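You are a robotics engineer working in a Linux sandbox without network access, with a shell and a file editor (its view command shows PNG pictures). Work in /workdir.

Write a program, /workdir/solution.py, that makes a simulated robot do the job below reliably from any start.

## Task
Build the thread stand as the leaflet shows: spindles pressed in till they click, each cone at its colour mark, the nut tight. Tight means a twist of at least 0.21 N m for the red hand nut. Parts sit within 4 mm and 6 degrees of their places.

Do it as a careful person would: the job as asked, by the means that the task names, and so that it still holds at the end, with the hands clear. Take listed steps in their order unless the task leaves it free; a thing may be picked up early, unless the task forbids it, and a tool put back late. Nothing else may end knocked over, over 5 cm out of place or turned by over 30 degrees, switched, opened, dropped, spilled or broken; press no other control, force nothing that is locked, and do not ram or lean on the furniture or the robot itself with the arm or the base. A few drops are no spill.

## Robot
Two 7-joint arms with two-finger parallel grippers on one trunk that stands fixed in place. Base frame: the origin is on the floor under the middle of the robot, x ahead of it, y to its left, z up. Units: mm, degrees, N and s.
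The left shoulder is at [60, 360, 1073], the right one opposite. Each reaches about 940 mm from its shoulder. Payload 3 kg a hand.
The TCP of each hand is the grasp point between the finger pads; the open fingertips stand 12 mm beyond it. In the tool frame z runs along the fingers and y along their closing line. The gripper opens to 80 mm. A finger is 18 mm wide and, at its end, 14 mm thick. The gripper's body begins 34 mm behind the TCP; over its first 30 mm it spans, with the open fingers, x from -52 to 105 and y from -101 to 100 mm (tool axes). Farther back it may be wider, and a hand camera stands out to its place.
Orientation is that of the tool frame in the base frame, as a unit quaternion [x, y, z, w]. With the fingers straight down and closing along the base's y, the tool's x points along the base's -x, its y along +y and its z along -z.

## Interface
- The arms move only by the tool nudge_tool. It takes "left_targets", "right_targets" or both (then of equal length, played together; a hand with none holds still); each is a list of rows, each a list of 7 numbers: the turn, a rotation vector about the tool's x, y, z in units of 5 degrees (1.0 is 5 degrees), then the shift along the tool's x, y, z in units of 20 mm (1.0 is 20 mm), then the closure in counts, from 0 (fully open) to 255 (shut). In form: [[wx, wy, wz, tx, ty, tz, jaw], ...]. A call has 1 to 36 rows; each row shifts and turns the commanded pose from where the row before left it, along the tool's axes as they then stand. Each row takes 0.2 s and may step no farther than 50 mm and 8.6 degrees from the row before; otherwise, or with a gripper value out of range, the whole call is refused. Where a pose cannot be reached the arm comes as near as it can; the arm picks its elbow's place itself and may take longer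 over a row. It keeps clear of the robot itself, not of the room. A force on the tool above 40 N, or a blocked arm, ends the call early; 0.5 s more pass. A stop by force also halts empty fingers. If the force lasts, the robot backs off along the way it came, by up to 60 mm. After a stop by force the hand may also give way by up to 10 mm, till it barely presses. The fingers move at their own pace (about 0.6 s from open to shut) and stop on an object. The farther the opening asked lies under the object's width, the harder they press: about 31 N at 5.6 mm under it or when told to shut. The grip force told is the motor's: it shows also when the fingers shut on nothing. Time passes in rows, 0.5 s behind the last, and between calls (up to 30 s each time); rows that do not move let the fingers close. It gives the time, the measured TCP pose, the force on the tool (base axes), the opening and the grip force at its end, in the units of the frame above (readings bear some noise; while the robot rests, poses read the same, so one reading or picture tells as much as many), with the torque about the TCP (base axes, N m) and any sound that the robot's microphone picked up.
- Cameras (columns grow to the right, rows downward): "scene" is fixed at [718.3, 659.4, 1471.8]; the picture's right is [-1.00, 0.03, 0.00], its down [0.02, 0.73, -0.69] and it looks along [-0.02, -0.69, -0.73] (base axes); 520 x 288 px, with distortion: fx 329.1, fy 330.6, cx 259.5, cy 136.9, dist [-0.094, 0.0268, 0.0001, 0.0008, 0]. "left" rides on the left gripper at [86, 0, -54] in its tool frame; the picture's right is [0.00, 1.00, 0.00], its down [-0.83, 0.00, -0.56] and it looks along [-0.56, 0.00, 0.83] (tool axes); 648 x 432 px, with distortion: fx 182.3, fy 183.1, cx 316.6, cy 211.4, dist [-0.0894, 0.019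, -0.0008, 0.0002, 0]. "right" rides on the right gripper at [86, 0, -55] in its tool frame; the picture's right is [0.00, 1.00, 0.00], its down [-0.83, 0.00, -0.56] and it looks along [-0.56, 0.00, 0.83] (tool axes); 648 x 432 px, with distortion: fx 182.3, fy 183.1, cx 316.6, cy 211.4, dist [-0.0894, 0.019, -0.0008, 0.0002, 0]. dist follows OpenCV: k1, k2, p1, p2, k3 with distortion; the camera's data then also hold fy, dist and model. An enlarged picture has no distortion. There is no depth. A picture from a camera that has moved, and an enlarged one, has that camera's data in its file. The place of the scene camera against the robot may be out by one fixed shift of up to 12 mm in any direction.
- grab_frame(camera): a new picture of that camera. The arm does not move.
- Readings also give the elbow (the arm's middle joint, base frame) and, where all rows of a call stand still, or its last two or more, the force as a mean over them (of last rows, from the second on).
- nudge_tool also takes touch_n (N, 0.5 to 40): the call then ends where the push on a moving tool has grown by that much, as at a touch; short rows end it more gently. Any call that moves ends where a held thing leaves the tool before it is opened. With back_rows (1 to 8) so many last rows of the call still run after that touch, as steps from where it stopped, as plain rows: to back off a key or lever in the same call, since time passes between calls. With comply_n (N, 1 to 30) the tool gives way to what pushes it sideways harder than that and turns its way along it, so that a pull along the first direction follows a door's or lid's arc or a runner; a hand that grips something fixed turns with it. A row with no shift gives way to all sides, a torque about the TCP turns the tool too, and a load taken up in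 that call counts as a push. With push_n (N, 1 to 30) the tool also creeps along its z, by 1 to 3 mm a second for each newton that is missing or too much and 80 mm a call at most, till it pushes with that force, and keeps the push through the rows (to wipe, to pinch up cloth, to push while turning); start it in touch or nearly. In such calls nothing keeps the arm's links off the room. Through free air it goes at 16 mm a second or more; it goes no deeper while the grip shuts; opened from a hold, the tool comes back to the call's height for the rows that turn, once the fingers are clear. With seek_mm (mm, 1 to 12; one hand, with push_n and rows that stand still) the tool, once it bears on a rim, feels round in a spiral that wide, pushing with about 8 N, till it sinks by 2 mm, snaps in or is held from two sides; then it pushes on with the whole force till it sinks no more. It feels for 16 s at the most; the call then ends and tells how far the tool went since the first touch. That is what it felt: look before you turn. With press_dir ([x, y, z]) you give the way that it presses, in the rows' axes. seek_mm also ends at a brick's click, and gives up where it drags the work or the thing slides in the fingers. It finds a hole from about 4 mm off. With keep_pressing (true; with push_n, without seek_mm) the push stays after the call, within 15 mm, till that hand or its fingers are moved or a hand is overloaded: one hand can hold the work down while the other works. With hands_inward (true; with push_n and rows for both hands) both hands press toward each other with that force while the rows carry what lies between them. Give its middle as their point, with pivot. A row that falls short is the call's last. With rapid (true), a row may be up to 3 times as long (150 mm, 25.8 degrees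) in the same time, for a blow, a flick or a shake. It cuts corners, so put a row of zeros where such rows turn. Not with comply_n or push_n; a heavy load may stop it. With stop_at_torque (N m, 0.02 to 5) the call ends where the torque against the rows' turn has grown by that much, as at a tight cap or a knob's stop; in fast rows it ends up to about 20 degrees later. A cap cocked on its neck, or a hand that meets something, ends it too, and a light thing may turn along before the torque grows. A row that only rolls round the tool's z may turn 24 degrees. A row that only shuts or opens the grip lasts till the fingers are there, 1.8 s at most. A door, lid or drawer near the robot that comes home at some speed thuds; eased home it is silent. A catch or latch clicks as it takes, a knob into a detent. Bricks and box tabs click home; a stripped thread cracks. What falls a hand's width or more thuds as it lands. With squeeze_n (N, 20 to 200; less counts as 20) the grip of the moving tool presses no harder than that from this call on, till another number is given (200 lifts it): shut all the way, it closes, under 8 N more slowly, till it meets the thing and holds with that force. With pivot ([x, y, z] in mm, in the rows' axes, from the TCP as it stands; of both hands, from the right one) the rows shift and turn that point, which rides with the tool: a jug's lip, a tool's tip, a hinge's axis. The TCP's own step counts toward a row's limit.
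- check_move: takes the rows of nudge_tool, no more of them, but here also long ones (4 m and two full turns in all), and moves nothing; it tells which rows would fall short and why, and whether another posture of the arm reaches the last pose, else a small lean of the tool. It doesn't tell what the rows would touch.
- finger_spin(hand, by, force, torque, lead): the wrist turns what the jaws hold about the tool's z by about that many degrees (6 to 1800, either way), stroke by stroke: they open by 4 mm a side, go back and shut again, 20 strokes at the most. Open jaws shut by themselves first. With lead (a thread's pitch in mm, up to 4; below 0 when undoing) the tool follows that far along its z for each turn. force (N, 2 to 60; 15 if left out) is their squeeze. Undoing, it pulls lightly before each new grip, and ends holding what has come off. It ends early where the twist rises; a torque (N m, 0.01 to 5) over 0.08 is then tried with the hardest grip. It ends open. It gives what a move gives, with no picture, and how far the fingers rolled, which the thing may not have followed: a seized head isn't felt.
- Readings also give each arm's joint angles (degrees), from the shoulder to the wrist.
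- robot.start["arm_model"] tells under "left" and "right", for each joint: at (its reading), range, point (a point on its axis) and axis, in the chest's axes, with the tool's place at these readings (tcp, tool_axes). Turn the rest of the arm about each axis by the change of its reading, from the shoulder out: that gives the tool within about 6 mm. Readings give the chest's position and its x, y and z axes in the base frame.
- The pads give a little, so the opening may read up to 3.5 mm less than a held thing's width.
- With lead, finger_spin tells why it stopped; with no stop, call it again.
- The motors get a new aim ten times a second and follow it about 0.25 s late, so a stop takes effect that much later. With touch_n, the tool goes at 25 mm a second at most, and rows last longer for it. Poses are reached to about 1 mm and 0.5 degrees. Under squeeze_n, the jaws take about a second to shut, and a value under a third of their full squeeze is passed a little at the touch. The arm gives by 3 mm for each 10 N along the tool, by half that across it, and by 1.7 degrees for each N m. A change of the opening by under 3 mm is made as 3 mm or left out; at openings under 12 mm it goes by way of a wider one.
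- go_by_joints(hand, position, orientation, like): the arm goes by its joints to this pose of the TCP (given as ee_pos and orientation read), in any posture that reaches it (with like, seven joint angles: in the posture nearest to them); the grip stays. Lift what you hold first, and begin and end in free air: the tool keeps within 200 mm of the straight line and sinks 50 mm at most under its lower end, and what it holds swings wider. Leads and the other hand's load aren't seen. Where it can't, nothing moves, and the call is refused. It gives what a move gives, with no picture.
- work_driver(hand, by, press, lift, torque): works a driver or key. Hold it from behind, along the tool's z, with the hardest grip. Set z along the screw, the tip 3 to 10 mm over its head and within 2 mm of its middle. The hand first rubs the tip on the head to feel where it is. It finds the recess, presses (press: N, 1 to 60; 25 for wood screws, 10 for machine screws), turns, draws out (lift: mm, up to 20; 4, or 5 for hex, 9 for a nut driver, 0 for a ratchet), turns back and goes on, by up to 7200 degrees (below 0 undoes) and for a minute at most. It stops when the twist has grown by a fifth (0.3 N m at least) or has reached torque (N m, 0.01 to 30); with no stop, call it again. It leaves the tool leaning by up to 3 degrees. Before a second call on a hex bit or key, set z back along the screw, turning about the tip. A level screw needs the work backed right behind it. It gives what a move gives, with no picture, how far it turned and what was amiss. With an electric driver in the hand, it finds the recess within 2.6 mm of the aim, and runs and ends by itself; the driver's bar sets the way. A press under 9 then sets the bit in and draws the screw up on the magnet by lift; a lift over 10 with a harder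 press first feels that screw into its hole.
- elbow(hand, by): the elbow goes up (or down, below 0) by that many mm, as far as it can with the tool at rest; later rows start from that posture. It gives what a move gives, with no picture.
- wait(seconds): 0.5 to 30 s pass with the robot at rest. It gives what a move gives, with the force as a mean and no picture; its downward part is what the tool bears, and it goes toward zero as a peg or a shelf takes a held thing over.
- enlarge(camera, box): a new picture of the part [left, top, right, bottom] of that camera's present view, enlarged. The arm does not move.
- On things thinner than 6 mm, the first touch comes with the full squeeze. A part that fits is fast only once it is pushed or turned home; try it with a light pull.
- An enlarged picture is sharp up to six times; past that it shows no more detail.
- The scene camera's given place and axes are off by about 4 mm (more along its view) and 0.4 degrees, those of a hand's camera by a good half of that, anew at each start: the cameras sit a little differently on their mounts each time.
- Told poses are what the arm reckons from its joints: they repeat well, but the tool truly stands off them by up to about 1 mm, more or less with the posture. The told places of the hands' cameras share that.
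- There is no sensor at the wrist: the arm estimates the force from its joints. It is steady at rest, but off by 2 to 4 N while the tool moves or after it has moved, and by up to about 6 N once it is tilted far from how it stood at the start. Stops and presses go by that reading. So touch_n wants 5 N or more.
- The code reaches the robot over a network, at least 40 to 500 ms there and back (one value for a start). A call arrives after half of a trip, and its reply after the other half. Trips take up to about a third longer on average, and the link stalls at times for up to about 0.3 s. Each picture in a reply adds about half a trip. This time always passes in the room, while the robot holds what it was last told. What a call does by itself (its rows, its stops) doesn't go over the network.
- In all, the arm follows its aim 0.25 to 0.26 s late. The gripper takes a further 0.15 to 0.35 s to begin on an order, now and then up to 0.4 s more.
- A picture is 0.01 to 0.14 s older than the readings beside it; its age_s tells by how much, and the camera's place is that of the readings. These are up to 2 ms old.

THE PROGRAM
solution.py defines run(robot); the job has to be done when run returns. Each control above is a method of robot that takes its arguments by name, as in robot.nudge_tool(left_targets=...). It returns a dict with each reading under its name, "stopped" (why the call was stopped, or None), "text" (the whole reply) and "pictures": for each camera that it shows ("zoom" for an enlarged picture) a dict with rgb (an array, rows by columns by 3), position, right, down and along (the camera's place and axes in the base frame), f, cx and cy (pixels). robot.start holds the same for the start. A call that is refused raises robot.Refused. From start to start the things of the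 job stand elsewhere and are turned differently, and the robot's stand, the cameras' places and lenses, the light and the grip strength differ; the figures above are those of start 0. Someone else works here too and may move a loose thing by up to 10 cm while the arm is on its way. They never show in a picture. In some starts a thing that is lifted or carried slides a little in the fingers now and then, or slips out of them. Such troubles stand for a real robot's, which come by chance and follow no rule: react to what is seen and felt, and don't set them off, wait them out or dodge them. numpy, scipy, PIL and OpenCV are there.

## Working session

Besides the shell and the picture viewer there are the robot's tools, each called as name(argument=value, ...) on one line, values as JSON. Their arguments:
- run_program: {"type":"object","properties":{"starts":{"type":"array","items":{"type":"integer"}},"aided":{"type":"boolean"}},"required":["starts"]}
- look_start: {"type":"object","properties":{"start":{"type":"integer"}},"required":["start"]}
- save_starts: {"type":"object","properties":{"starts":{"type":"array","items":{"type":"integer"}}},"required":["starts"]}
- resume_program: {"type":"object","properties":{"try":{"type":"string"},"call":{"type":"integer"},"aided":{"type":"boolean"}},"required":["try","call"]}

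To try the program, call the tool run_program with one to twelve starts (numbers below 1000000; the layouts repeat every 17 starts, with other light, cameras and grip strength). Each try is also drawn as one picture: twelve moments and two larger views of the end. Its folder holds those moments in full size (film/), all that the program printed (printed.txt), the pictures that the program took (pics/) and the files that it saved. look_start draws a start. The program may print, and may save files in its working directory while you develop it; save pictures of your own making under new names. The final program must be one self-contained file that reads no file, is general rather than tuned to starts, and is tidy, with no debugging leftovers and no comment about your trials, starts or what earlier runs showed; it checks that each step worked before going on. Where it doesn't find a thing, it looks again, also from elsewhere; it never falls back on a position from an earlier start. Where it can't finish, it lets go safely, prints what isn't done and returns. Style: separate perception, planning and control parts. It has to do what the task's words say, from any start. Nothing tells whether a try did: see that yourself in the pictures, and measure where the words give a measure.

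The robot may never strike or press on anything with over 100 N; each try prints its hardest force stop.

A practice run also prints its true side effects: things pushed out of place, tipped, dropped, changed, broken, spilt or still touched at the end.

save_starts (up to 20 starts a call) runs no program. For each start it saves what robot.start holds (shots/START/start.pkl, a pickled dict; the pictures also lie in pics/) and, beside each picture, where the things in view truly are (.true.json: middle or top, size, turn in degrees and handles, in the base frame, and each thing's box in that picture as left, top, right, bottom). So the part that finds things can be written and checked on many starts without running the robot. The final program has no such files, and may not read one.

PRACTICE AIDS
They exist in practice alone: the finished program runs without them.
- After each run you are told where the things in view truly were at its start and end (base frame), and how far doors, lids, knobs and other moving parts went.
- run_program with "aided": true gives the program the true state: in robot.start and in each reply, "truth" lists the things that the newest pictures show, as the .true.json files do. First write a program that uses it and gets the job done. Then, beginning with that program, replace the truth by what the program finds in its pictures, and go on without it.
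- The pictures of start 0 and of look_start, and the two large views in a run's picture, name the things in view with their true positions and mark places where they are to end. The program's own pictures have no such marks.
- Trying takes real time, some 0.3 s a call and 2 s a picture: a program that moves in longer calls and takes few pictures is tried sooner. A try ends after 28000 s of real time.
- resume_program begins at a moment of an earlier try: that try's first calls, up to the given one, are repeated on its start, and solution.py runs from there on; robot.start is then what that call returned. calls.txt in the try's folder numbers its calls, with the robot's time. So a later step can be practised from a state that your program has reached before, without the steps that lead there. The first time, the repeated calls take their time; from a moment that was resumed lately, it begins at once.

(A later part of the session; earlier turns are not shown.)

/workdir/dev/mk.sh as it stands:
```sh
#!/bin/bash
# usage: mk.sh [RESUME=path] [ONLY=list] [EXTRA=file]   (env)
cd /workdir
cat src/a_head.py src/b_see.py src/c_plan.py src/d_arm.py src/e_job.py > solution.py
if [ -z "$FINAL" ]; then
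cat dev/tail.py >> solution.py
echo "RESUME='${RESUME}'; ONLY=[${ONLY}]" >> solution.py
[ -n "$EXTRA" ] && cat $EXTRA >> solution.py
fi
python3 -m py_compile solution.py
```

```bash
cd /workdir && cat src/e_job.py
```

```text
@dataclass
class Hold:
    """A part in the fingers, and the pose at which it was taken.

    Its foot is given in the tool frame; it is level at the hand's lean, and turned against its yaw.
    """
    thing: Thing
    origin: np.ndarray
    foot: np.ndarray
    lean: float
    turn: float = 0.0

    @property
    def in_sight(self):
        return self.lean < 60 and self.thing.kind in HANDLING

    def pose(self, place, yaw):
        pose = np.r_[place, yaw, self.lean]
        return shifted(pose, -attitude(pose).apply(self.foot))

    def cargo(self):
        """Points over the part's two ends, in the tool frame."""
        points = turned(underside(self.thing.kind), self.turn)
        points = np.vstack([points, points + HEIGHT[self.thing.kind] * UP])
        return self.foot + attitude((0, 0, 0, 0, self.lean)).inv().apply(points)


PARK = (700.0, 480.0, 1050.0, 20.0, 20.0)
LOOKOUTS = ((690.0, 230.0, 1010.0, 0.0, 25.0), (800.0, 330.0, 1020.0, 0.0, 35.0),
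            (640.0, 50.0, 1020.0, -10.0, 15.0), (660.0, 400.0, 1020.0, 10.0, 10.0))
PROBES = (((0, 0), (0, 0)), ((0, 0), (1.3, 0), (-1.3, 0), (0, 1.3), (0, -1.3)),
          ((0, 0), (2.6, 0), (-2.6, 0), (1.3, 1.3), (-1.3, -1.3), (1.3, -1.3), (-1.3, 1.3)))
TRIES, REPEATS = 16, 3


class Builder:
    """Does the steps of the leaflet, checking each and trying again where one fails."""

    def __init__(self, robot):
        self.robot, self.scene, self.underway = robot, Scene(), False
        self.arms = {side: Arm(robot, side) for side in ("left", "right")}
        self.linkages = {side: arm.linkage for side, arm in self.arms.items()}

    # -------------------------------------------------------------- getting about
    def travel(self, arm, pose, extra=()):
        cargo = arm.hold and arm.hold.cargo()
        route = plan_route(self.scene, arm.linkage, arm.pose, pose, arm.gap, cargo, extra)
        arm.move(*route, pace=25.0 if arm.hold else 40.0, turn_pace=6.0 if arm.hold else 7.5)

    def park(self, arm):
        if np.abs(arm.wanted - arm.own(PARK)).max() > 1:
            self.travel(arm, arm.own(PARK))

    def use(self, side):
        """The arm of this side with its elbow up, once the other is out of its way."""
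        arm = self.arms[side]
        self.park(self.arms["right" if side == "left" else "left"])
        if abs(arm.joints[2]) > 70 and not arm.hold:
            arm.follow(np.r_[arm.pose[:2], 1100.0, arm.pose[3:]])
            arm.take_posture(shifted(arm.own(LOOKOUTS[0]), 90 * UP))
        return arm

    def nearer_arm(self, place):
        return self.use("left" if place[1] > 0 else "right")

    # -------------------------------------------------------------- looking
    def survey(self, arm, area=WORK_AREA):
        view = arm.wide()
        self.scene.notice(find_parts(view, area, self.scene.fitted), view, area)
        return view

    def look_from(self, arm, pose, area=WORK_AREA):
        pose[2] = safe_height(self.scene, arm.linkage, pose[None], 80.0)
        self.travel(arm, pose)
        arm.grip(80.0)
        return self.survey(arm, area)

    def look_at(self, arm, place, height, reach=150.0):
        return self.look_from(arm, plan_look(arm.linkage, place, height), around(place, reach))

    def look_around(self):
        """Yields views of the table from one place after another."""
        for lookout, side in itertools.product(LOOKOUTS, self.arms):
            arm = self.use(side)
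            yield self.look_from(arm, arm.own(lookout))

    def get_ready(self):
        """Turns the hands, calibrates their cameras and finds the base and the parts."""
        for arm in self.arms.values():
            arm.move(arm.own((640.0, 260.0, 1030.0, 90.0, 0.0)), arm.own(LOOKOUTS[0]), rest=2)
        for arm in self.arms.values():
            arm.camera.calibrate_on_fingers(80.0)
            arm.camera.wood = table_tone(arm.wide())
        views = [self.survey(arm) for arm in self.arms.values()]
        self.scene.leaflet = next(filter(None, map(find_leaflet, views)), None)
        self.locate_base(views)
        self.locate_rack()
        for side in self.arms:
            self.calibrate(self.use(side))

    def locate_base(self, views):
        found = next(filter(None, map(find_base, itertools.chain(views, self.look_around()))), None)
        if not found:
            raise Lost("the base is nowhere to be seen")
        self.scene.move_base(*found)

    def locate_rack(self):
        scene = self.scene
        for _ in itertools.chain([None], self.look_around()):
            if scene.parts("spindle"):
                middle = np.median([spindle.place for spindle in scene.parts("spindle")], axis=0)
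                view = self.look_at(self.nearer_arm(middle), middle, 1030.0)
                found = find_rack(view, scene.parts("spindle"))
                if found:
                    return scene.set_rack(*found)
        raise Lost("the rack of spindles is nowhere to be seen")

    def calibrate(self, arm):
        """Sights the mast's socket from two heights, which gives the camera's tilt and the base's place."""
        socket, sightings = self.scene.goal("mast", 0.0).guide, []
        for height in (TABLE + 260.0, TABLE + 90.0):
            self.travel(arm, overhead(socket.place, height, arm.linkage.azimuth(socket.place), 35.0))
            sightings.append((arm.sight(socket), arm.pose[2]))
        (far, top), (near, bottom) = sightings
        if far and near:
            arm.camera.calibrate_on_parallax(arm.rotation, top - bottom, far.place - near.place)
            self.scene.base.place = self.scene.base.place + near.place - socket.place

    def sight_placed(self, arm, part):
        """Looks whether a part stands where it should, with the camera straight over it."""
        if part.kind == "holder":
            return arm.sight(Thing("seated holder", part.place))
        return arm.sight(part, sinks=(0, -7) if part.kind == "nut" else ())

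    def examine(self, guess):
        """Looks closely at what may be a fallen part, and notes it if it is one."""
        scene, arm = self.scene, self.nearer_arm(guess.place)
        view = self.look_at(arm, guess.place, TABLE + 135.0 + 0.3 * HEIGHT[guess.part])
        guess = spot_fallen(view, guess.part, guess.colour, around(guess.place, 130), scene.things())
        thing = guess and arm.sight_fallen(scene.bed(guess))
        if thing:
            scene.fallen.append(scene.bed(thing))
        return thing

    def search(self, kind, colour, first_views):
        """Looks over the table anew, and goes on while a part is missing, upright or on its side."""
        scene, mistaken = self.scene, []
        if kind == "mast" and scene.lacks(kind, colour):
            arm = self.nearer_arm(scene.racked_mast.place)
            self.look_at(arm, scene.racked_mast.place, 1010.0)
            scene.loose += filter(None, [arm.sight(scene.racked_mast, 10.0)])
        for number, view in enumerate(itertools.chain(first_views, self.look_around())):
            if scene.lacks(kind, colour) and kind in TAPERS:
                guess = spot_fallen(view, kind, colour, around(view.origin, 330), scene.things() + mistaken)
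                if guess and not self.examine(guess):
                    mistaken.append(guess)
            if number and not scene.lacks(kind, colour):
                return

    # -------------------------------------------------------------- taking
    def pick(self, arm, transfer):
        thing, grip, yaw = transfer.thing, transfer.grip, transfer.pick[3]
        scene, handling = self.scene, HANDLING[thing.kind]
        arm.grip(handling.opening)
        hover = transfer.pick.copy()
        hover[2] = thing.place[2] + HEIGHT[thing.kind] + FINGERTIP_DROP + 14
        hover[2] = safe_height(scene, arm.linkage, hover[None], arm.opening, without=thing)
        self.travel(arm, hover)
        self.survey(arm, around(thing.place, 170))
        seen = thing in scene.loose and (arm.sight(thing) or arm.sight(thing, sinks=(0, -12, -24)))
        if not seen:
            scene.loose = [other for other in scene.loose if other is not thing]
            raise Trouble(f"the {thing.name} is no longer where it was")
        if handling.faces:
            yaw += wrap(seen.yaw - yaw, 90)
        thing.place, thing.yaw = seen.place, seen.yaw
        pose = grip.pose(thing.place, yaw)
        if not has_room(scene, arm.linkage, pose, thing):
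            raise Trouble(f"there is no longer room for the hand at the {thing.name}")
        self.take(arm, thing, pose)
        scene.loose.remove(thing)

    def descend(self, arm, pose, feel=0.0):
        """Goes down round a thing to a pose, or up to feel mm farther, till just off the table."""
        start = arm.wanted[2]
        arm.settle(np.r_[pose[:2], start, pose[3:]])
        arm.lower(pose[2] - feel, touch=8.0, pace=5.0)
        if arm.pose[2] > pose[2] + (4.5 if feel else 2.5):
            arm.rise(start - arm.pose[2])
            raise Trouble("the hand met something on its way down")
        if feel:
            arm.rise(0.8)

    def close(self, arm, hold, least, most):
        """Shuts the fingers on a part whose width lies between least and most."""
        opening = arm.opening
        arm.grip(0.0)
        if not least < arm.gap < most:
            arm.grip(opening)
            arm.rise(30.0)
            raise Trouble(f"the fingers did not close on the {hold.thing.name}")
        arm.hold, arm.clicked = hold, False

    def take(self, arm, thing, pose):
        self.descend(arm, pose)
        hold = Hold(thing, pose, arm.in_tool(thing.place) * (1, 0, 1), arm.pose[4], thing.yaw - pose[3])
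        self.close(arm, hold, HANDLING[thing.kind].width - 4.5, HANDLING[thing.kind].width + 4.5)

    def take_fallen(self, arm, transfer):
        thing, pose, part = transfer.thing, transfer.pick, transfer.goal.thing
        arm.grip(transfer.opening)
        hover = pose.copy()
        hover[2] = safe_height(self.scene, arm.linkage, pose[None], arm.opening, doubt=0.0)
        self.travel(arm, hover)
        self.scene.fallen.remove(thing)
        radius, taper = TAPERS[thing.part]
        self.descend(arm, pose, 6.0 if radius < 10 else 0.0)
        if part.kind == thing.kind:
            middle = transfer.grip.place(pose)
            hold = Hold(part, pose, arm.in_tool(middle) * (1, 0, 1), arm.pose[4], part.yaw - transfer.release[3])
        else:
            foot = thing.point(-HEIGHT[thing.part] / 2, 0.0, radius)
            hold = Hold(part, pose, arm.in_tool(foot) * (1, 0, 1), arm.pose[4] + 90 + taper)
        self.close(arm, hold, 1.1 * radius, arm.opening - 12)

    # -------------------------------------------------------------- putting
    def check_hold(self, arm, to_foot):
        """Measures anew where the part sits in the fingers."""
        hold = arm.hold
        kind, upright = hold.thing.kind, attitude((0, 0, 0, 0, hold.lean))
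        expected = Thing(kind, upright.apply(hold.foot), hold.turn)
        sinks = (0, 12, 24) if HEIGHT[kind] > 50 else (3,)
        foot = (arm.sight_held(expected, hold.lean, 8.0, sinks) or expected).place
        if to_foot and f"{kind} foot" in OUTLINES:
            end = arm.sight_held(Thing(f"{kind} foot", foot), hold.lean, 6.0)
            if end:
                hold.lean -= np.degrees((end.place[0] - foot[0]) / HEIGHT[kind])
                foot = end.place
        hold.foot = upright.inv().apply(foot)

    def aim(self, arm, transfer, closely):
        """Brings the part beside its goal, and measures both the goal and the hold from there."""
        goal, hold, yaw = transfer.goal, arm.hold, transfer.release[3]
        kind, place = goal.thing.kind, goal.thing.place
        aside = (-28, 28 * np.sign(heading(yaw)[1])) if kind == "bar" else (-SHAPES[kind][0][4] - 22, 0)
        aside = turned((*aside, 0), yaw) * bool(goal.guide and hold.in_sight)
        pose = hold.pose(np.r_[place[:2], goal.mouth + 14] + aside, yaw)
        pose[2] = safe_height(self.scene, arm.linkage, pose[None], arm.gap, hold.cargo(), 0.0)
        self.travel(arm, pose)
        if hold.in_sight:
            self.check_hold(arm, closely or kind == "mast")
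            seen = arm.sight(goal.guide, 9.0) if goal.guide else goal.thing
            if not seen:
                raise Trouble(f"the place for the {kind} is not where it was")
            place[:2] = seen.place[:2]

    def put(self, arm, transfer):
        """Carries the held part to its goal and lowers it, feeling round where it does not go in."""
        goal, hold, yaw = transfer.goal, arm.hold, transfer.release[3]
        part = goal.thing
        lowest = transfer.release[2] - transfer.grip.above
        enough = lowest + 25 if not goal.guide else goal.mouth - 2.5 if part.kind == "nut" else lowest + 3

        def pose(height, offset=(0.0, 0.0)):
            return hold.pose(np.r_[part.place[:2] + turned((*offset, 0), yaw)[:2], height], yaw)

        arm.rise(45.0 if hold.thing.place[2] > TABLE + 1 else 10.0, pace=6.0)
        for round_, offsets in enumerate(PROBES):
            self.aim(arm, transfer, round_ > 0)
            arm.move(pose(max(goal.mouth + 12, arm.locate(hold.foot)[2])), rest=0)
            for offset in offsets:
                arm.settle(pose(max(goal.mouth, lowest) + 5, offset), hold.foot)
                arm.lower(pose(lowest - 3 * (lowest < part.place[2] + 0.5))[2])
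                if arm.locate(hold.foot)[2] < enough:
                    return
                arm.rise(goal.mouth + 5 - arm.locate(hold.foot)[2])
        raise Trouble(f"the {part.kind} does not go in")

    def let_go(self, arm, part, clear=TABLE):
        """Opens the fingers, rises over the height clear, and brings the camera over the part."""
        arm.hold = None
        arm.grip(HANDLING[part.part].opening + 10 * (part.kind != part.part))
        height = max(clear, part.place[2] + HEIGHT[part.kind], arm.pose[2] - 20) + FINGERTIP_DROP + 14
        usual = 15 < arm.wanted[4] < 60
        stops = np.array([arm.wanted, overhead(part.place, height, *arm.wanted[3:]) if usual else arm.wanted])
        stops[:, 2] = height
        stops[:, 2] = safe_height(self.scene, arm.linkage, stops, arm.opening, extra=[part])
        arm.move(*stops, pace=14.0)
        if not usual:
            self.travel(arm, plan_look(arm.linkage, part.place, stops[0, 2] + 20), [part])

    def press_home(self, arm):
        """Pushes the held spindle down, a little harder each time. Returns whether it clicked."""
        start, pose = arm.pose, arm.wanted
        while not arm.clicked and arm.force[2] < 32 and pose[2] > start[2] - 40:
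            pose = shifted(pose, np.r_[0.6 * (start - arm.pose)[:2], -3.0])
            arm.follow(pose, pace=1.5)
        arm.follow(np.r_[start[:2], arm.pose[2], arm.wanted[3:]], pace=4.0)
        return arm.clicked

    def tighten(self, arm):
        """Turns the held nut down stroke by stroke, till the pads slip on it with twist to spare.

        The twist of slipping pads swings with the nut's twelve flats, so the strokes end at three angles.
        """
        hold, axis = arm.hold, self.scene.goal("nut", 0.0).thing.place
        yaws = arm.pose[3] + np.arange(-100, 101, 5.0)
        first, last = stroke_range(arm.linkage, np.array([hold.pose(axis + 8 * UP, yaw) for yaw in yaws]))
        height, turns, twists = arm.locate(hold.foot)[2] - axis[2], 0.0, []
        arm.hold = None
        while turns < 9.5:
            end = yaws[first] + 10 * (len(twists) % 3)
            stroke = np.linspace(arm.wanted[3], end, int(abs(arm.wanted[3] - end) / 8) + 2)
            place = axis + (height - 2.5 * (turns < 1.4)) * UP
            arm.play(np.array([hold.pose(place, yaw) for yaw in stroke]), rest=1)
            loaded, turns = arm.twist, turns + (stroke[0] - arm.pose[3]) / 360
            arm.grip(HANDLING["nut"].opening)
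            twists.append(loaded - arm.twist)
            if len(twists) > 80 or turns > 4.5 and sorted(twists[-6:])[-2] > 1.3 * TIGHT:
                break
            height = 3.5 if turns < 1.4 else 1.0
            arm.move(hold.pose(axis + height * UP, yaws[last]), turn_pace=8.4, rest=0)
            arm.grip(0.0)
        print(np.round(twists, 2).tolist())
        return max(twists[-9:]) >= TIGHT

    def straighten(self, arm, grip, nut):
        """Turns mast and bar back within the play of the socket, which tightening has taken up."""
        axis, bar = self.scene.goal("nut", 0.0).thing.place, self.scene.goal("bar", 0.0).thing
        for _ in range(3):
            bar.place[:2] = nut.place[:2]
            seen = arm.sight(bar, 4.0, behind=[nut], turn=9.0)
            skew = wrap(seen.yaw - bar.yaw, 180) if seen else 0.0
            if abs(skew) < 1.5 and apart(nut.place, axis) < 2.5:
                return
            nut.place[2] = axis[2]
            pose = grip.pose(nut.place, arm.linkage.azimuth(axis))
            self.take(arm, nut, pose)
            hold, arm.hold, nut.place = arm.hold, None, axis.copy()
            arm.follow(hold.pose(axis, pose[3] - np.clip(skew, -5, 5)), pace=1.0, turn_pace=1.0, rest=3)
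            self.let_go(arm, nut)
            nut = self.sight_placed(arm, nut) or nut

    def finish(self, arm, transfer, final):
        """Makes the part fast where that is called for, lets it go and checks that it is in its place."""
        part, fast = transfer.goal.thing, True
        if final and part.kind == "spindle":
            fast, part.place[2] = self.press_home(arm), TABLE + SPINDLE_HOME
        if final and part.kind == "nut":
            fast = self.tighten(arm)
        self.let_go(arm, part, transfer.goal.mouth)
        seen = self.sight_placed(arm, part)
        if not seen:
            raise Trouble(f"the {part.name} is not where it was put")
        if not fast or seen.place[2] > part.place[2] + 4:
            raise Trouble(f"the {part.name} is not fast yet")
        if final and part.kind == "nut":
            self.straighten(arm, transfer.grip, seen)
        (self.scene.fitted if final else self.scene.loose).append(part)

    # -------------------------------------------------------------- the steps
    def rescue(self, thing):
        """Stands a fallen part up, or lays it where that can be done. Returns whether a hand could."""
        scene = self.scene
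        scene.fallen.remove(thing)
        thing = self.examine(thing)
        if not thing:
            raise Trouble("the fallen part is no longer where it was")
        transfer = plan_righting(scene, self.linkages, thing) or plan_fetch(scene, self.linkages, thing)
        if not transfer:
            return False
        arm, part = self.use(transfer.grip.side), transfer.goal.thing
        part.colour = thing.colour
        self.take_fallen(arm, transfer)
        self.put(arm, transfer)
        if part.kind == thing.kind:
            self.let_go(arm, part)
            scene.fallen.append(part)
        else:
            self.finish(arm, transfer, False)
        return True

    def attempt(self, goal):
        """Moves one part, to its goal or on the way there."""
        scene, kind, colour = self.scene, goal.thing.kind, goal.thing.colour
        if any(self.rescue(thing) for thing in scene.parts(f"fallen {kind}", colour)):
            return
        things = scene.parts(kind, colour)
        there = [thing for thing in things if apart(thing.place, goal.thing.place) < 10]
        transfer = plan_next(scene, self.linkages, there or things, goal)
        if not transfer:
            raise Trouble(f"no {goal.thing.name} is to be had")
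        arm = self.use(transfer.grip.side)
        transfer.goal.thing.colour = colour
        self.pick(arm, transfer)
        self.underway = transfer.goal is goal
        if not (there and self.underway):
            self.put(arm, transfer)
        self.finish(arm, transfer, self.underway)

    def put_back(self, arm):
        hold = arm.hold
        pose = hold.origin.copy()
        pose[2] = safe_height(self.scene, arm.linkage, pose[None], arm.gap, hold.cargo(), 0.0)
        self.travel(arm, pose)
        arm.lower(hold.origin[2] - 2)
        self.let_go(arm, hold.thing)
        if hold.in_sight:
            self.scene.loose.append(hold.thing)

    def free_hand(self, arm):
        """Takes back what the hand still holds, and opens it."""
        if arm.hold and arm.gap > 4:
            self.put_back(arm)
        arm.hold = None
        arm.grip(min(max(arm.opening, arm.gap + 14), 80.0))

    def recover(self, goal):
        """Frees the hands after a mishap, and finds out where the part and the base are now."""
        scene, part, views = self.scene, goal.thing, []
        for arm in [arm for arm in self.arms.values() if arm.hold or arm.opening == 0]:
            self.free_hand(arm)
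            views.append(self.look_at(arm, arm.pose[:3], max(arm.pose[2], 980.0), 300.0))
        if self.underway:
            arm = self.nearer_arm(part.place)
            views.append(self.look_at(arm, scene.base.place, 1030.0))
            self.locate_base(views[-1:])
            self.travel(arm, plan_look(arm.linkage, part.place, max(goal.mouth, TABLE + 150) + 30))
            if self.sight_placed(arm, part):
                (scene.loose if part.kind in ("spindle", "nut") else scene.fitted).append(part)
            self.underway = False
        self.search(part.kind, part.colour, views)

    def fit(self, kind, station=0.0, colour=""):
        """Fits one part. It gives up once the same trouble keeps coming back."""
        scene, count, troubles, troubled = self.scene, len(self.scene.fitted), [], False
        for _ in range(TRIES):
            try:
                if troubled:
                    self.recover(scene.goal(kind, station, colour))
                troubled = False
                if len(scene.fitted) == count:
                    self.attempt(scene.goal(kind, station, colour))
            except (Trouble, self.robot.Refused) as trouble:
                troubled, troubles = True, [*troubles, str(trouble)]
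                if troubles.count(str(trouble)) > REPEATS:
                    raise Lost(trouble) from None
                print(f"Trying again: {trouble}.")
            if len(scene.fitted) > count and not troubled:
                self.underway = False
                return
        raise Lost(f"the {scene.goal(kind, station, colour).thing.name} could not be fitted")

    def steps(self):
        """The kind, station and colour of each part, in the leaflet's order."""
        cones = sorted(self.scene.marks.items(), key=lambda mark: mark[1])
        return [*((kind, station) for kind in ("spindle", "plate", "holder") for station in STATIONS),
                *(("cone", station, colour) for colour, station in cones),
                ("mast",), ("bar",), ("nut",)]

    def withdraw(self):
        """Sets down whatever is still held, and takes the hands clear of the work."""
        for arm in sorted(self.arms.values(), key=lambda arm: arm.opening):
            try:
                if arm.hold or arm.opening == 0:
                    self.free_hand(arm)
                self.park(arm)
            except (Trouble, self.robot.Refused) as trouble:
                print(f"The {arm.side} hand could not be taken clear: {trouble}.")


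def run(robot):
    builder = Builder(robot)
    try:
        builder.get_ready()
        for step in builder.steps():
            builder.fit(*step)
    except Exception as reason:
        print(f"Giving up: {reason}.")
    builder.withdraw()
    missing = builder.scene.still_to_fit()
    print(f"Not fitted: {', '.join(missing)}." if missing else "The thread stand is built.")
```

```bash
cd /workdir && python3 dev/dg.py 024 | grep -v "heard: thud\|d None q 0.[1234]" | sed -E 's/np.float64\(([-0-9]+)[.0-9]*\)/\1/g' | cut -c1-190 | uniq | head -190
```

```text
## 024_start3 END 424 1049.0 real 687 cpu 172
  holder,-124 NOTE sabotage [756.1 -135. 865.3 19.7 10.]
  holder,-124 !! Trying again: dropped.
  holder,-124 NOTE fallen 25 fallen holder [651.8 -132.6 740.] -137 q 0.61 True [([652, -132, 754], -62, 95)]
  holder,-124 RECOVER [('cone holder', [652, -132, 754], -62, 95)]
  holder,-124 NOTE fallen 27 fallen holder [651.8 -132.5 740.] -137 q 0.61 True [([652, -132, 754], -62, 95)]
  holder,-124 NOTE take fallen holder Grip(side='right', lean=0, behind=0, above=19) [651.8 -132.5 760. 5. 0.] -> fallen holder [560. 250. 760. 45. 0.] 70
  holder,-124 NOTE fallen 29 fallen holder [564.7 246.2 740.] -96 q 0.56 True [([565, 247, 754], -21, 95)]
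  holder,-124 NOTE take fallen holder Grip(side='right', lean=71.2, behind=0, above=20.0) [564.4 243.2 756. -95.8 -24.] -> holder [570. -390. 774.9 -60. 71.2] 44
  holder,-124 !! Trying again: the hand was stopped on its way.
  holder,-124 NOTE put back
  holder,-124 NOTE fallen 33 fallen holder [565.7 246.2 740.] -96 q 0.57 True [([566, 247, 754], -22, 95)]
  holder,-124 RECOVER [('cone holder', [566, 247, 754], -22, 95)]
  holder,-124 NOTE posture left [9.5, 4.4, 2.9, 117, -10, 34.2, -160.5] [-0.1 -0.4 -0.1 0.1 0.2]
  holder,-124 NOTE fallen 35 fallen holder [565.8 246.4 740.] -97 q 0.57 True [([566, 247, 754], -22, 95)]
  holder,-124 NOTE take fallen holder Grip(side='right', lean=71.2, behind=0, above=20.0) [565.4 243.4 756. -96.8 -24.] -> holder [570. -400. 774.9 -65. 71.2] 44
  holder,-124 !! Trying again: the hand was stopped on its way.
  holder,-124 NOTE put back
  holder,-124 !! Trying again: the hand was stopped on its way.
  holder,-124 NOTE put back
  holder,-124 NOTE fallen 39 fallen holder [567.8 249.3 740.] -98 q 0.57 True [([568, 250, 754], -23, 95)]
  holder,-124 RECOVER [('cone holder', [568, 250, 754], -23, 95)]
  holder,-124 NOTE fallen 41 fallen holder [567.8 249.4 740.] -98 q 0.57 True [([568, 250, 754], -23, 95)]
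  holder,-124 NOTE take fallen holder Grip(side='right', lean=71.2, behind=0, above=20.0) [567.4 246.5 756. -97.8 -24.] -> holder [570. -400. 774.9 -65. 71.2] 44
  holder,-124 180 r [569.5 -398.8 773.5 -65. 71.1] e [1. 47.1 57.1 -2.5 -7.1] g 0.0 q72,-65 ['stops so far: 4, the hardest at 40 N', 'stopped in row 30 : the held thing left the tool
  holder,-124 !! Trying again: the holder slipped out of the fingers.
  holder,-124 NOTE posture right [13.2, 4.4, -0.9, 116.9, -9.2, 34.5, -161.4] [-0.5 -0.4 0. 0.1 -0.]
  holder,-124 NOTE fallen 44 fallen holder [646. -318. 750.] -12 q 0.37 False [([534, -195, 754], 39, 95)]
  holder,-124 NOTE fallen 47 fallen holder [596. 142.6 753.] -90 q 0.41 False [([534, -195, 754], 39, 95)]
  holder,-124 NOTE fallen 50 fallen holder [534.8 -195.8 740.] -67 q 0.58 True [([534, -195, 754], 39, 95)]
  holder,-124 RECOVER [('cone holder', [534, -195, 754], 39, 95)]
  holder,-124 NOTE fallen 52 fallen holder [534.6 -195.3 740.] -67 q 0.61 True [([534, -195, 754], 39, 95)]
  holder,-124 NOTE take fallen holder Grip(side='left', lean=30, behind=-0, above=19) [534.6 -195.3 760. -28.8 30.] -> fallen holder [560. 250. 760. -45. 30.] 70
  holder,-124 NOTE fallen 54 fallen holder [558.6 250.1 740.] -83 q 0.56 True [([558, 250, 754], 22, 95)]
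  holder,-124 NOTE take fallen holder Grip(side='right', lean=71.2, behind=0, above=20.0) [558.9 247.1 756. -82.8 -24.] -> holder [570. -400. 774.9 -65. 71.2] 44
  holder,-124 see 55 seated holder [570. -400. 740.] d [3.8 6.8 0.] yaw 0.0 q 0.56 []
  cone,-124,ye NOTE posture left [10.6, 4.5, 1.7, 116.8, -9.2, 34.5, -161.2] [0.4 0.1 0.1 -0. 0.1]
  cone,-124,ye NOTE sabotage [777.3 37.6 953.5 -21.7 14.9]
  cone,-124,ye !! Trying again: dropped.
  cone,-124,ye NOTE fallen 67 yellow fallen cone [781.2 43.6 752.] -8 q 0.60 True [([780, 45, 782], -99, 78)]
  cone,-124,ye RECOVER [('yellow thread cone', [780, 45, 782], -99, 78)]
  cone,-124,ye NOTE fallen 69 yellow fallen cone [781.1 43.9 752.] -7 q 0.60 True [([780, 45, 782], -99, 78)]
  cone,-124,ye NOTE take yellow fallen cone Grip(side='left', lean=15, behind=-0, above=26) [781.1 43.9 783.8 -7. 15.] -> fallen cone [600. 370. 766.8 0. 15.] 76
  cone,-124,ye NOTE fallen 71 yellow fallen cone [602. 371. 740.] 2 q 0.76 True [([598, 371, 762], -87, 95)]
  cone,-124,ye NOTE posture left [16.1, 4.5, -3.9, 116.9, -8.6, 34.2, -161.5] [0.2 -0.1 0. 0.1 0.2]
  cone,-124,ye NOTE take yellow fallen cone Grip(side='left', lean=71.5, behind=0, above=80.0) [628. 371.7 759.3 1.5 -24.] -> cone [690. -210. 820. 0. 71.5] 56
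  mast, 363 r [815.6 -75.4 1081.3 -4. 4.8] e [-0.4 -0.2 -0.7 -0.2 4.2] g 15.8 q60,26 ['right hand out of reach, approached as far as the arm can: row 5 (row 5: the arm is stretched; short by
  mast, NOTE sabotage [815.2 -75.6 1080.6 -4.2 9.]
  mast, !! Trying again: dropped.
  mast, NOTE fallen 86 fallen mast [844.1 -90.7 752.] -10 q 0.77 True [([848, -92, 764], 175, 90)]
  mast, RECOVER [('square mast', [848, -92, 764], 175, 90)]
  mast, NOTE fallen 88 fallen mast [843.3 -90.6 752.] -10 q 0.77 True [([848, -92, 764], 175, 90)]
  mast, !! Trying again: no mast is to be had.
  mast, RECOVER [('square mast', [848, -92, 764], 175, 90)]
  mast, NOTE fallen 92 fallen mast [843.2 -90.8 752.] -10 q 0.76 True [([848, -92, 764], 175, 90)]
  mast, !! Trying again: no mast is to be had.
  mast, RECOVER [('square mast', [848, -92, 764], 175, 90)]
  mast, NOTE fallen 96 fallen mast [843.4 -90.7 752.] -10 q 0.77 True [([848, -92, 764], 175, 90)]
  mast, !! Trying again: no mast is to be had.
  mast, RECOVER [('square mast', [848, -92, 764], 175, 90)]
  mast, NOTE fallen 100 fallen mast [843.3 -90.6 752.] -10 q 0.77 True [([848, -92, 764], 175, 90)]
  mast, !! LOST no mast is to be had
## 024_start7 END 330 785.5 real 544 cpu 113
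  holder,-124 NOTE sabotage [694.9 -65.2 890.4 24.4 9.9]
  holder,-124 !! Trying again: dropped.
  cone,-124,ye NOTE sabotage [754.4 29.5 954.4 -23.8 4.9]
  cone,-124,ye !! Trying again: dropped.
  cone,-124,ye NOTE fallen 35 yellow fallen cone [761.7 46. 752.] -10 q 0.65 True [([763, 42, 791], -106, 79)]
  cone,-124,ye RECOVER [('yellow thread cone', [763, 42, 791], -106, 79)]
  cone,-124,ye NOTE fallen 37 yellow fallen cone [757.4 45.2 752.] 159 q 0.65 True [([763, 42, 791], -106, 79)]
  cone,-124,ye NOTE take yellow fallen cone Grip(side='left', lean=71.5, behind=0, above=80.0) [733.1 54.4 771.3 159.2 -24.] -> cone [570. 340. 820. 45. 71.5] 56
  cone,-124,ye !! Trying again: the hand met something on its way down.
  cone,-124,ye NOTE fallen 40 yellow fallen cone [754.6 44.7 752.] 172 q 0.64 True [([762, 44, 791], -105, 78)]
  cone,-124,ye RECOVER [('yellow thread cone', [762, 44, 791], -105, 78)]
  cone,-124,ye NOTE fallen 43 yellow fallen cone [757.6 48.5 752.] 152 q 0.65 True [([762, 44, 791], -105, 78)]
  cone,-124,ye NOTE take yellow fallen cone Grip(side='left', lean=71.5, behind=0, above=80.0) [734.5 60.5 771.3 152.5 -24.] -> cone [570. 340. 820. 45. 71.5] 56
  cone,-124,ye !! Trying again: the hand met something on its way down.
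  cone,-124,ye NOTE fallen 46 yellow fallen cone [759.5 53.7 752.] -22 q 0.64 True [([762, 47, 792], -103, 77)]
  cone,-124,ye RECOVER [('yellow thread cone', [762, 47, 792], -103, 77)]
  cone,-124,ye NOTE fallen 49 yellow fallen cone [758.9 44.3 752.] -30 q 0.65 True [([762, 47, 792], -103, 77)]
  cone,-124,ye NOTE take yellow fallen cone Grip(side='left', lean=0, behind=-27, above=29) [735.4 57.6 781.4 150.5 0.] -> fallen cone [580.9 269.1 769.4 135. 0.] 67
  cone,-124,ye NOTE fallen 51 yellow fallen cone [611.8 242.7 740.] -40 q 0.75 True [([609, 246, 763], -135, 95)]
  cone,-124,ye NOTE take yellow fallen cone Grip(side='left', lean=71.5, behind=0, above=80.0) [631.5 225.8 759.3 -40.5 -24.] -> cone [570. -330. 820. -15. 71.5] 56
  mast, NOTE sabotage [778.6 -107.2 1082.6 1.4 5.]
  mast, !! Trying again: dropped.
  mast, NOTE fallen 66 fallen mast [794.2 -70.9 752.] 22 q 0.76 True [([798, -70, 764], 177, 90)]
  mast, RECOVER [('square mast', [798, -70, 764], 177, 90)]
  mast, NOTE fallen 68 fallen mast [794. -70.7 752.] 22 q 0.76 True [([798, -70, 764], 177, 90)]
  mast, NOTE take fallen mast Grip(side='right', lean=15, behind=-53.25, above=16.0) [843.6 -51.2 768. 21.5 15.] -> fallen mast [560. -393.2 756. -90. 15.] 48
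  mast, NOTE fallen 70 fallen mast [559.7 -340.9 740.] -90 q 0.76 True [([560, -345, 748], 90, 90)]
  mast, NOTE take fallen mast Grip(side='right', lean=66, behind=0, above=135.0) [559.8 -369.4 756. -89.8 -24.] -> mast [680. 240. 875. 0. 66.] 32
## 024_start9 END 253 632.2 real 447 cpu 93
  holder,-124 !! Trying again: the holder is no longer where it was.
  holder,-124 NOTE sabotage [771.2 -117.7 882.6 19.8 -0.3]
  holder,-124 !! Trying again: dropped.
  cone,-124,ye !! Trying again: no yellow cone is to be had.
  cone,-124,ye 135 r [681.5 234.1 955. 45.1 4.9] e [-0.2 -0.5 0.2 -0.3 11.4] g 41.3 q74,35 ['right hand out of reach, approached as far as the arm can: row 4 (row 4: the arm is stretched; sh
  cone,-124,ye NOTE sabotage [681.5 233.6 955.7 44.8 16.4]
  cone,-124,ye !! Trying again: dropped.
  mast, NOTE sabotage [847.2 -266.3 1081.8 -13.3 5.1]
  mast, !! Trying again: dropped.
  mast, NOTE fallen 53 fallen mast [924.1 -283.2 759.2] -14 q 0.69 True [([933, -286, 763], -104, 100)]
  mast, RECOVER [('square mast', [933, -286, 763], -104, 100)]
  mast, NOTE fallen 55 fallen mast [915.4 -281.7 759.2] 166 q 0.65 True [([933, -286, 763], -104, 100)]
  mast, NOTE take fallen mast Grip(side='right', lean=30, behind=53.25, above=16.0) [863.7 -269.2 785.8 -65.5 30.] -> fallen mast [560. -226.8 756. -90. 30.] 67
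  mast, NOTE fallen 57 fallen mast [559.7 -298.7 740.] -90 q 0.78 True [([559, -301, 748], 180, 90)]
  mast, NOTE take fallen mast Grip(side='right', lean=66, behind=0, above=135.0) [559.9 -327.2 756. -89.8 -24.] -> mast [730. -310. 875. -90. 66.] 32
## 024_start12 END 288 652.3 real 465 cpu 117
  holder,-124 NOTE sabotage [689.6 54.4 891.3 32.6 0.2]
  holder,-124 !! Trying again: dropped.
  holder,-124 NOTE fallen 25 fallen holder [599.7 -30.1 740.] -4 q 0.58 True [([599, -30, 754], -94, 95)]
  holder,-124 RECOVER [('cone holder', [599, -30, 754], -94, 95)]
  holder,-124 NOTE fallen 27 fallen holder [599.2 -30.1 740.] -5 q 0.58 True [([599, -30, 754], -94, 95)]
  holder,-124 NOTE take fallen holder Grip(side='left', lean=71.2, behind=0, above=20.0) [602.2 -30.4 756. -4.8 -24.] -> holder [570. -290. 774.9 -5. 71.2] 44
  cone,-124,ye NOTE sabotage [723.5 25.1 955.5 -24.9 5.1]
  cone,-124,ye !! Trying again: dropped.
  cone,-124,ye NOTE fallen 40 yellow fallen cone [689.5 -64.4 747.3] -20 q 0.73 True [([685, -63, 772], 79, 83)]
  cone,-124,ye RECOVER [('yellow thread cone', [685, -63, 772], 79, 83)]
  cone,-124,ye NOTE fallen 42 yellow fallen cone [688.8 -64.2 747.3] -20 q 0.75 True [([685, -63, 772], 79, 83)]
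  cone,-124,ye NOTE take yellow fallen cone Grip(side='right', lean=15, behind=-0, above=26) [688.8 -64.2 774.1 -19.5 15.] -> fallen cone [610. -400. 766.8 0. 15.] 76
  cone,-124,ye NOTE fallen 44 yellow fallen cone [609.2 -399.9 740.] -1 q 0.78 True [([606, -400, 763], 84, 95)]
  cone,-124,ye NOTE take yellow fallen cone Grip(side='right', lean=71.5, behind=0, above=80.0) [635.2 -400.2 759.3 -0.8 -24.] -> cone [650. 180. 820. -10. 71.5] 56
  cone,-124,ye !! Trying again: the yellow cone slipped out of the fingers.
  mast, NOTE sabotage [797.8 -79.6 1077.8 -3.6 5.1]
  mast, !! Trying again: dropped.
  mast, NOTE fallen 60 fallen mast [819.7 -75.8 752.] 4 q 0.75 True [([823, -76, 764], -87, 90)]
  mast, RECOVER [('square mast', [823, -76, 764], -87, 90)]
  mast, NOTE fallen 62 fallen mast [819.2 -76.1 752.] 3 q 0.76 True [([823, -76, 764], -87, 90)]
  mast, !! Trying again: no mast is to be had.
  mast, RECOVER [('square mast', [823, -76, 764], -87, 90)]
  mast, NOTE fallen 66 fallen mast [819.5 -76. 752.] 3 q 0.76 True [([823, -76, 764], -87, 90)]
  mast, !! Trying again: no mast is to be had.
  mast, RECOVER [('square mast', [823, -76, 764], -87, 90)]
  mast, NOTE fallen 70 fallen mast [819.2 -76.1 752.] 3 q 0.75 True [([823, -76, 764], -87, 90)]
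  mast, !! Trying again: no mast is to be had.
  mast, RECOVER [('square mast', [823, -76, 764], -87, 90)]
  mast, NOTE fallen 74 fallen mast [819.4 -76.1 752.] 3 q 0.76 True [([823, -76, 764], -87, 90)]
  mast, !! LOST no mast is to be had
## 024_start15 END 580 1324.8 real 888 cpu 247
  holder,-124 NOTE sabotage [651. -123.9 886.8 -40.5 0.]
  holder,-124 !! Trying again: dropped.
  holder,-124 NOTE fallen 25 fallen holder [550. -55.2 753.] -90 q 0.45 False [([-135, 322, 14], 41, 95)]
  holder,-124 NOTE fallen 27 fallen holder [584. -212.8 750.] 3 q 0.40 False [([-135, 322, 14], 41, 95)]
  holder,-124 NOTE fallen 30 fallen holder [574. 186.1 753.] -90 q 0.43 False [([-135, 322, 14], 41, 95)]
  holder,-124 NOTE fallen 33 fallen holder [720. 76.4 752.] -90 q 0.39 False [([-135, 322, 14], 41, 95)]
  holder,-124 NOTE fallen 38 fallen holder [574. 187. 753.] -90 q 0.43 False [([-135, 322, 14], 41, 95)]
  holder,-124 NOTE posture left [5.3, 4.5, 7.1, 117, -10, 34.3, -160.8] [0. 0.3 0.1 -0.1 0.2]
  holder,-124 NOTE fallen 41 fallen holder [554. -25.7 753.] -90 q 0.38 False [([-135, 322, 14], 41, 95)]
  holder,-124 NOTE fallen 45 fallen holder [644. -316. 750.] 3 q 0.40 False [([-135, 322, 14], 41, 95)]
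  holder,-124 RECOVER [('cone holder', [-135, 322, 14], 41, 95)]
  holder,-124 NOTE posture right [11.8, 4.5, 0.4, 116.8, -9.1, 34.6, -161.2] [0.2 -0.1 -0.3 -0.2 -0.]
  cone,-124,ye NOTE sabotage [697.6 227.6 903.7 -10.1 -0.2]
  cone,-124,ye !! Trying again: dropped.
  cone,-124,ye NOTE fallen 57 yellow fallen cone [737.8 214.4 740.] -16 q 0.78 True [([-135, 322, 14], 41, 95), ([735, 215, 763], -107, 95)]
  cone,-124,ye RECOVER [('cone holder', [-135, 322, 14], 41, 95), ('yellow thread cone', [735, 215, 763], -107, 95)]
  cone,-124,ye NOTE fallen 59 yellow fallen cone [737.8 214.6 740.] -16 q 0.78 True [([-135, 322, 14], 41, 95), ([735, 215, 763], -107, 95)]
  cone,-124,ye NOTE take yellow fallen cone Grip(side='left', lean=15, behind=27, above=29) [711.8 222. 769.4 -16. 15.] -> fallen cone [670.9 -190.9 769.4 -45. 15.] 67
  cone,-124,ye NOTE fallen 61 yellow fallen cone [691. -211.2 740.] -46 q 0.74 True [([-135, 322, 14], 41, 95), ([688, -208, 762], -137, 95)]
  cone,-124,ye NOTE take yellow fallen cone Grip(side='right', lean=71.5, behind=0, above=80.0) [709.2 -229.9 759.3 -45.8 -24.] -> cone [570. -400. 820. -55. 71.5] 56
  cone,-124,ye NOTE posture right [17, 4.5, -4.8, 117.1, -8.6, 34, -161.6] [0.2 -0.1 0.2 0. 0.3]
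  mast, NOTE sabotage [849.7 -242. 1057.9 -10.3 5.2]
  mast, !! Trying again: dropped.
  mast, NOTE fallen 76 fallen mast [912.4 -255. 759.9] -11 q 0.68 True [([921, -257, 765], -101, 101)]
  mast, RECOVER [('cone holder', [-135, 322, 14], 41, 95), ('square mast', [921, -257, 765], -101, 101)]
  mast, NOTE fallen 78 fallen mast [914.7 -255.6 759.9] -12 q 0.78 True [([921, -257, 765], -101, 101)]
  mast, NOTE take fallen mast Grip(side='right', lean=45, behind=53.25, above=16.0) [862.5 -244.9 785.8 -31.5 45.] -> fallen mast [560. -336.8 756. -90. 45.] 42
  mast, NOTE fallen 80 fallen mast [544.2 -384.9 740.] 87 q 0.69 True [([547, -400, 762], 179, 87)]
  mast, NOTE posture right [15.8, 4.5, -3.5, 116.7, -8.6, 34.8, -161.9] [-0.2 -0.2 0.5 0.1 -0.2]
  mast, NOTE take fallen mast Grip(side='right', lean=66, behind=0, above=135.0) [545.7 -356.5 756. -273. -24.] -> mast [630. -400. 875. -90. 66.] 32
  mast, !! Trying again: the mast is not where it was put.
  mast, NOTE fallen 86 fallen mast [572. 161.6 753.] 84 q 0.44 False [([302, -748, 8], 156, 90)]
  mast, NOTE fallen 93 fallen mast [562.6 34.3 753.] 83 q 0.51 True [([302, -748, 8], 156, 90)]
  mast, RECOVER [('cone holder', [-135, 322, 14], 41, 95), ('square mast', [302, -748, 8], 156, 90), ('spindle', [631, -354, 758], -64, 105)]
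  mast, NOTE fallen 95 fallen mast [554.9 14.4 753.] -96 q 0.47 True [([302, -748, 8], 156, 90)]
  mast, NOTE take fallen mast Grip(side='right', lean=66, behind=0, above=135.0) [552.2 -14. 769. -95.5 -24.] -> mast [610. -400. 875. -90. 66.] 32
  mast, !! Trying again: the fingers did not close on the mast.
  mast, NOTE fallen 100 fallen mast [564.4 117.7 753.] 84 q 0.47 True [([302, -748, 8], 156, 90)]
  mast, RECOVER [('cone holder', [-135, 322, 14], 41, 95), ('square mast', [302, -748, 8], 156, 90), ('spindle', [631, -354, 758], -64, 105)]
  mast, NOTE fallen 103 fallen mast [568.3 94.8 753.] -95 q 0.51 True [([302, -748, 8], 156, 90)]
  mast, NOTE take fallen mast Grip(side='right', lean=0, behind=-0, above=16.0) [568.3 94.8 769. -95.2 0.] -> fallen mast [700. -390. 756. -90. 0.] 48
  mast, !! Trying again: the fingers did not close on the fallen mast.
  mast, NOTE fallen 108 fallen mast [575.9 168.8 753.] 83 q 0.46 True [([302, -748, 8], 156, 90)]
  mast, RECOVER [('cone holder', [-135, 322, 14], 41, 95), ('square mast', [302, -748, 8], 156, 90), ('spindle', [631, -354, 758], -64, 105)]
  mast, NOTE fallen 111 fallen mast [570.7 129.7 753.] 84 q 0.46 True [([302, -748, 8], 156, 90)]
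  mast, NOTE posture left [6, 4.5, 6.4, 116.9, -9.8, 34.5, -160.7] [-0.1 -0.1 -0.2 0.1 -0.]
  mast, NOTE take fallen mast Grip(side='left', lean=66, behind=0, above=135.0) [574. 158. 769. 83.5 -24.] -> mast [700. 400. 875. 90. 66.] 32
  mast, !! Trying again: the fingers did not close on the mast.
  mast, NOTE fallen 116 fallen mast [568. 109.9 753.] 84 q 0.45 False [([302, -748, 8], 156, 90)]
  mast, NOTE fallen 123 fallen mast [562.2 34.6 753.] 82 q 0.51 True [([302, -748, 8], 156, 90)]
  mast, RECOVER [('cone holder', [-135, 322, 14], 41, 95), ('square mast', [302, -748, 8], 156, 90), ('spindle', [631, -354, 758], -64, 105)]
```

```bash
cd /workdir && rm -rf tmp/src_024 && cp -r src tmp/src_024 && dev/mk.sh && tail -2 solution.py && cat dev/dg.py && df -h /workdir | tail -1
```

```text
        _flush(); log('END',STATE['calls'],STATE['time'],'real',round(time.time()-t0),'cpu',round(time.process_time()))
RESUME=''; ONLY=[]
import sys,re,glob,numpy as np
def short(l,w=150):
    l=re.sub(r'\s+',' ',l.strip()).replace('[ ','[').replace(' ]',']'); l=re.sub(r'\.0([],])',r'\1',l); l=re.sub(r"\((right|left) hand\)|; the commanded.*|; cmd .*",'',l); return l[:w]
vec=lambda s: np.array(s.split(),float)
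for d in sorted(sum((glob.glob('/workdir/runs/'+a+'*') for a in sys.argv[1:]),[]),key=lambda d:(d.split('/')[-1][:3],int(d.split('start')[-1]))):
    L=open(d+'/log.txt').read().split('\n'); print('##',d.split('/')[-1],L[-2]); step=''; 
    for l in L:
        out=None
        if l.startswith('===='): step=re.sub(r"[()' ]|\.0",'',l[5:])[:12]
        elif (l.startswith('!!') and not l.startswith('!! [')) or l.startswith('NOTE') or (l.startswith('RECOVER') and len(l)>12): out=short(l,200)
        elif l.startswith('  see'):
            q=float(re.search(r' q (\S+)',l)[1]); m=re.search(r' d \[(.*?)\]',l)
            if not m or np.abs(vec(m[1])).max()>4: out=short(l,120)
        elif l.startswith('  held'):
            a,b=[vec(x) for x in re.findall(r'\[(.*?)\]',l)]; t=int(l.split()[-1])
            if np.abs(a-b).max()>2.5 or t>2: out='held off %s tilt %d'%((a-b).round(1),t)
        elif re.search(r'left the tool|out of reach|heard: (?!snap)|blocked|above 40|slid',l): out=short(re.sub(r' F \[.*?\] T \S+','',l),190)
        if out: print(' ',step,out)
/dev/vda        252G  6.9G   75G   9% /
```

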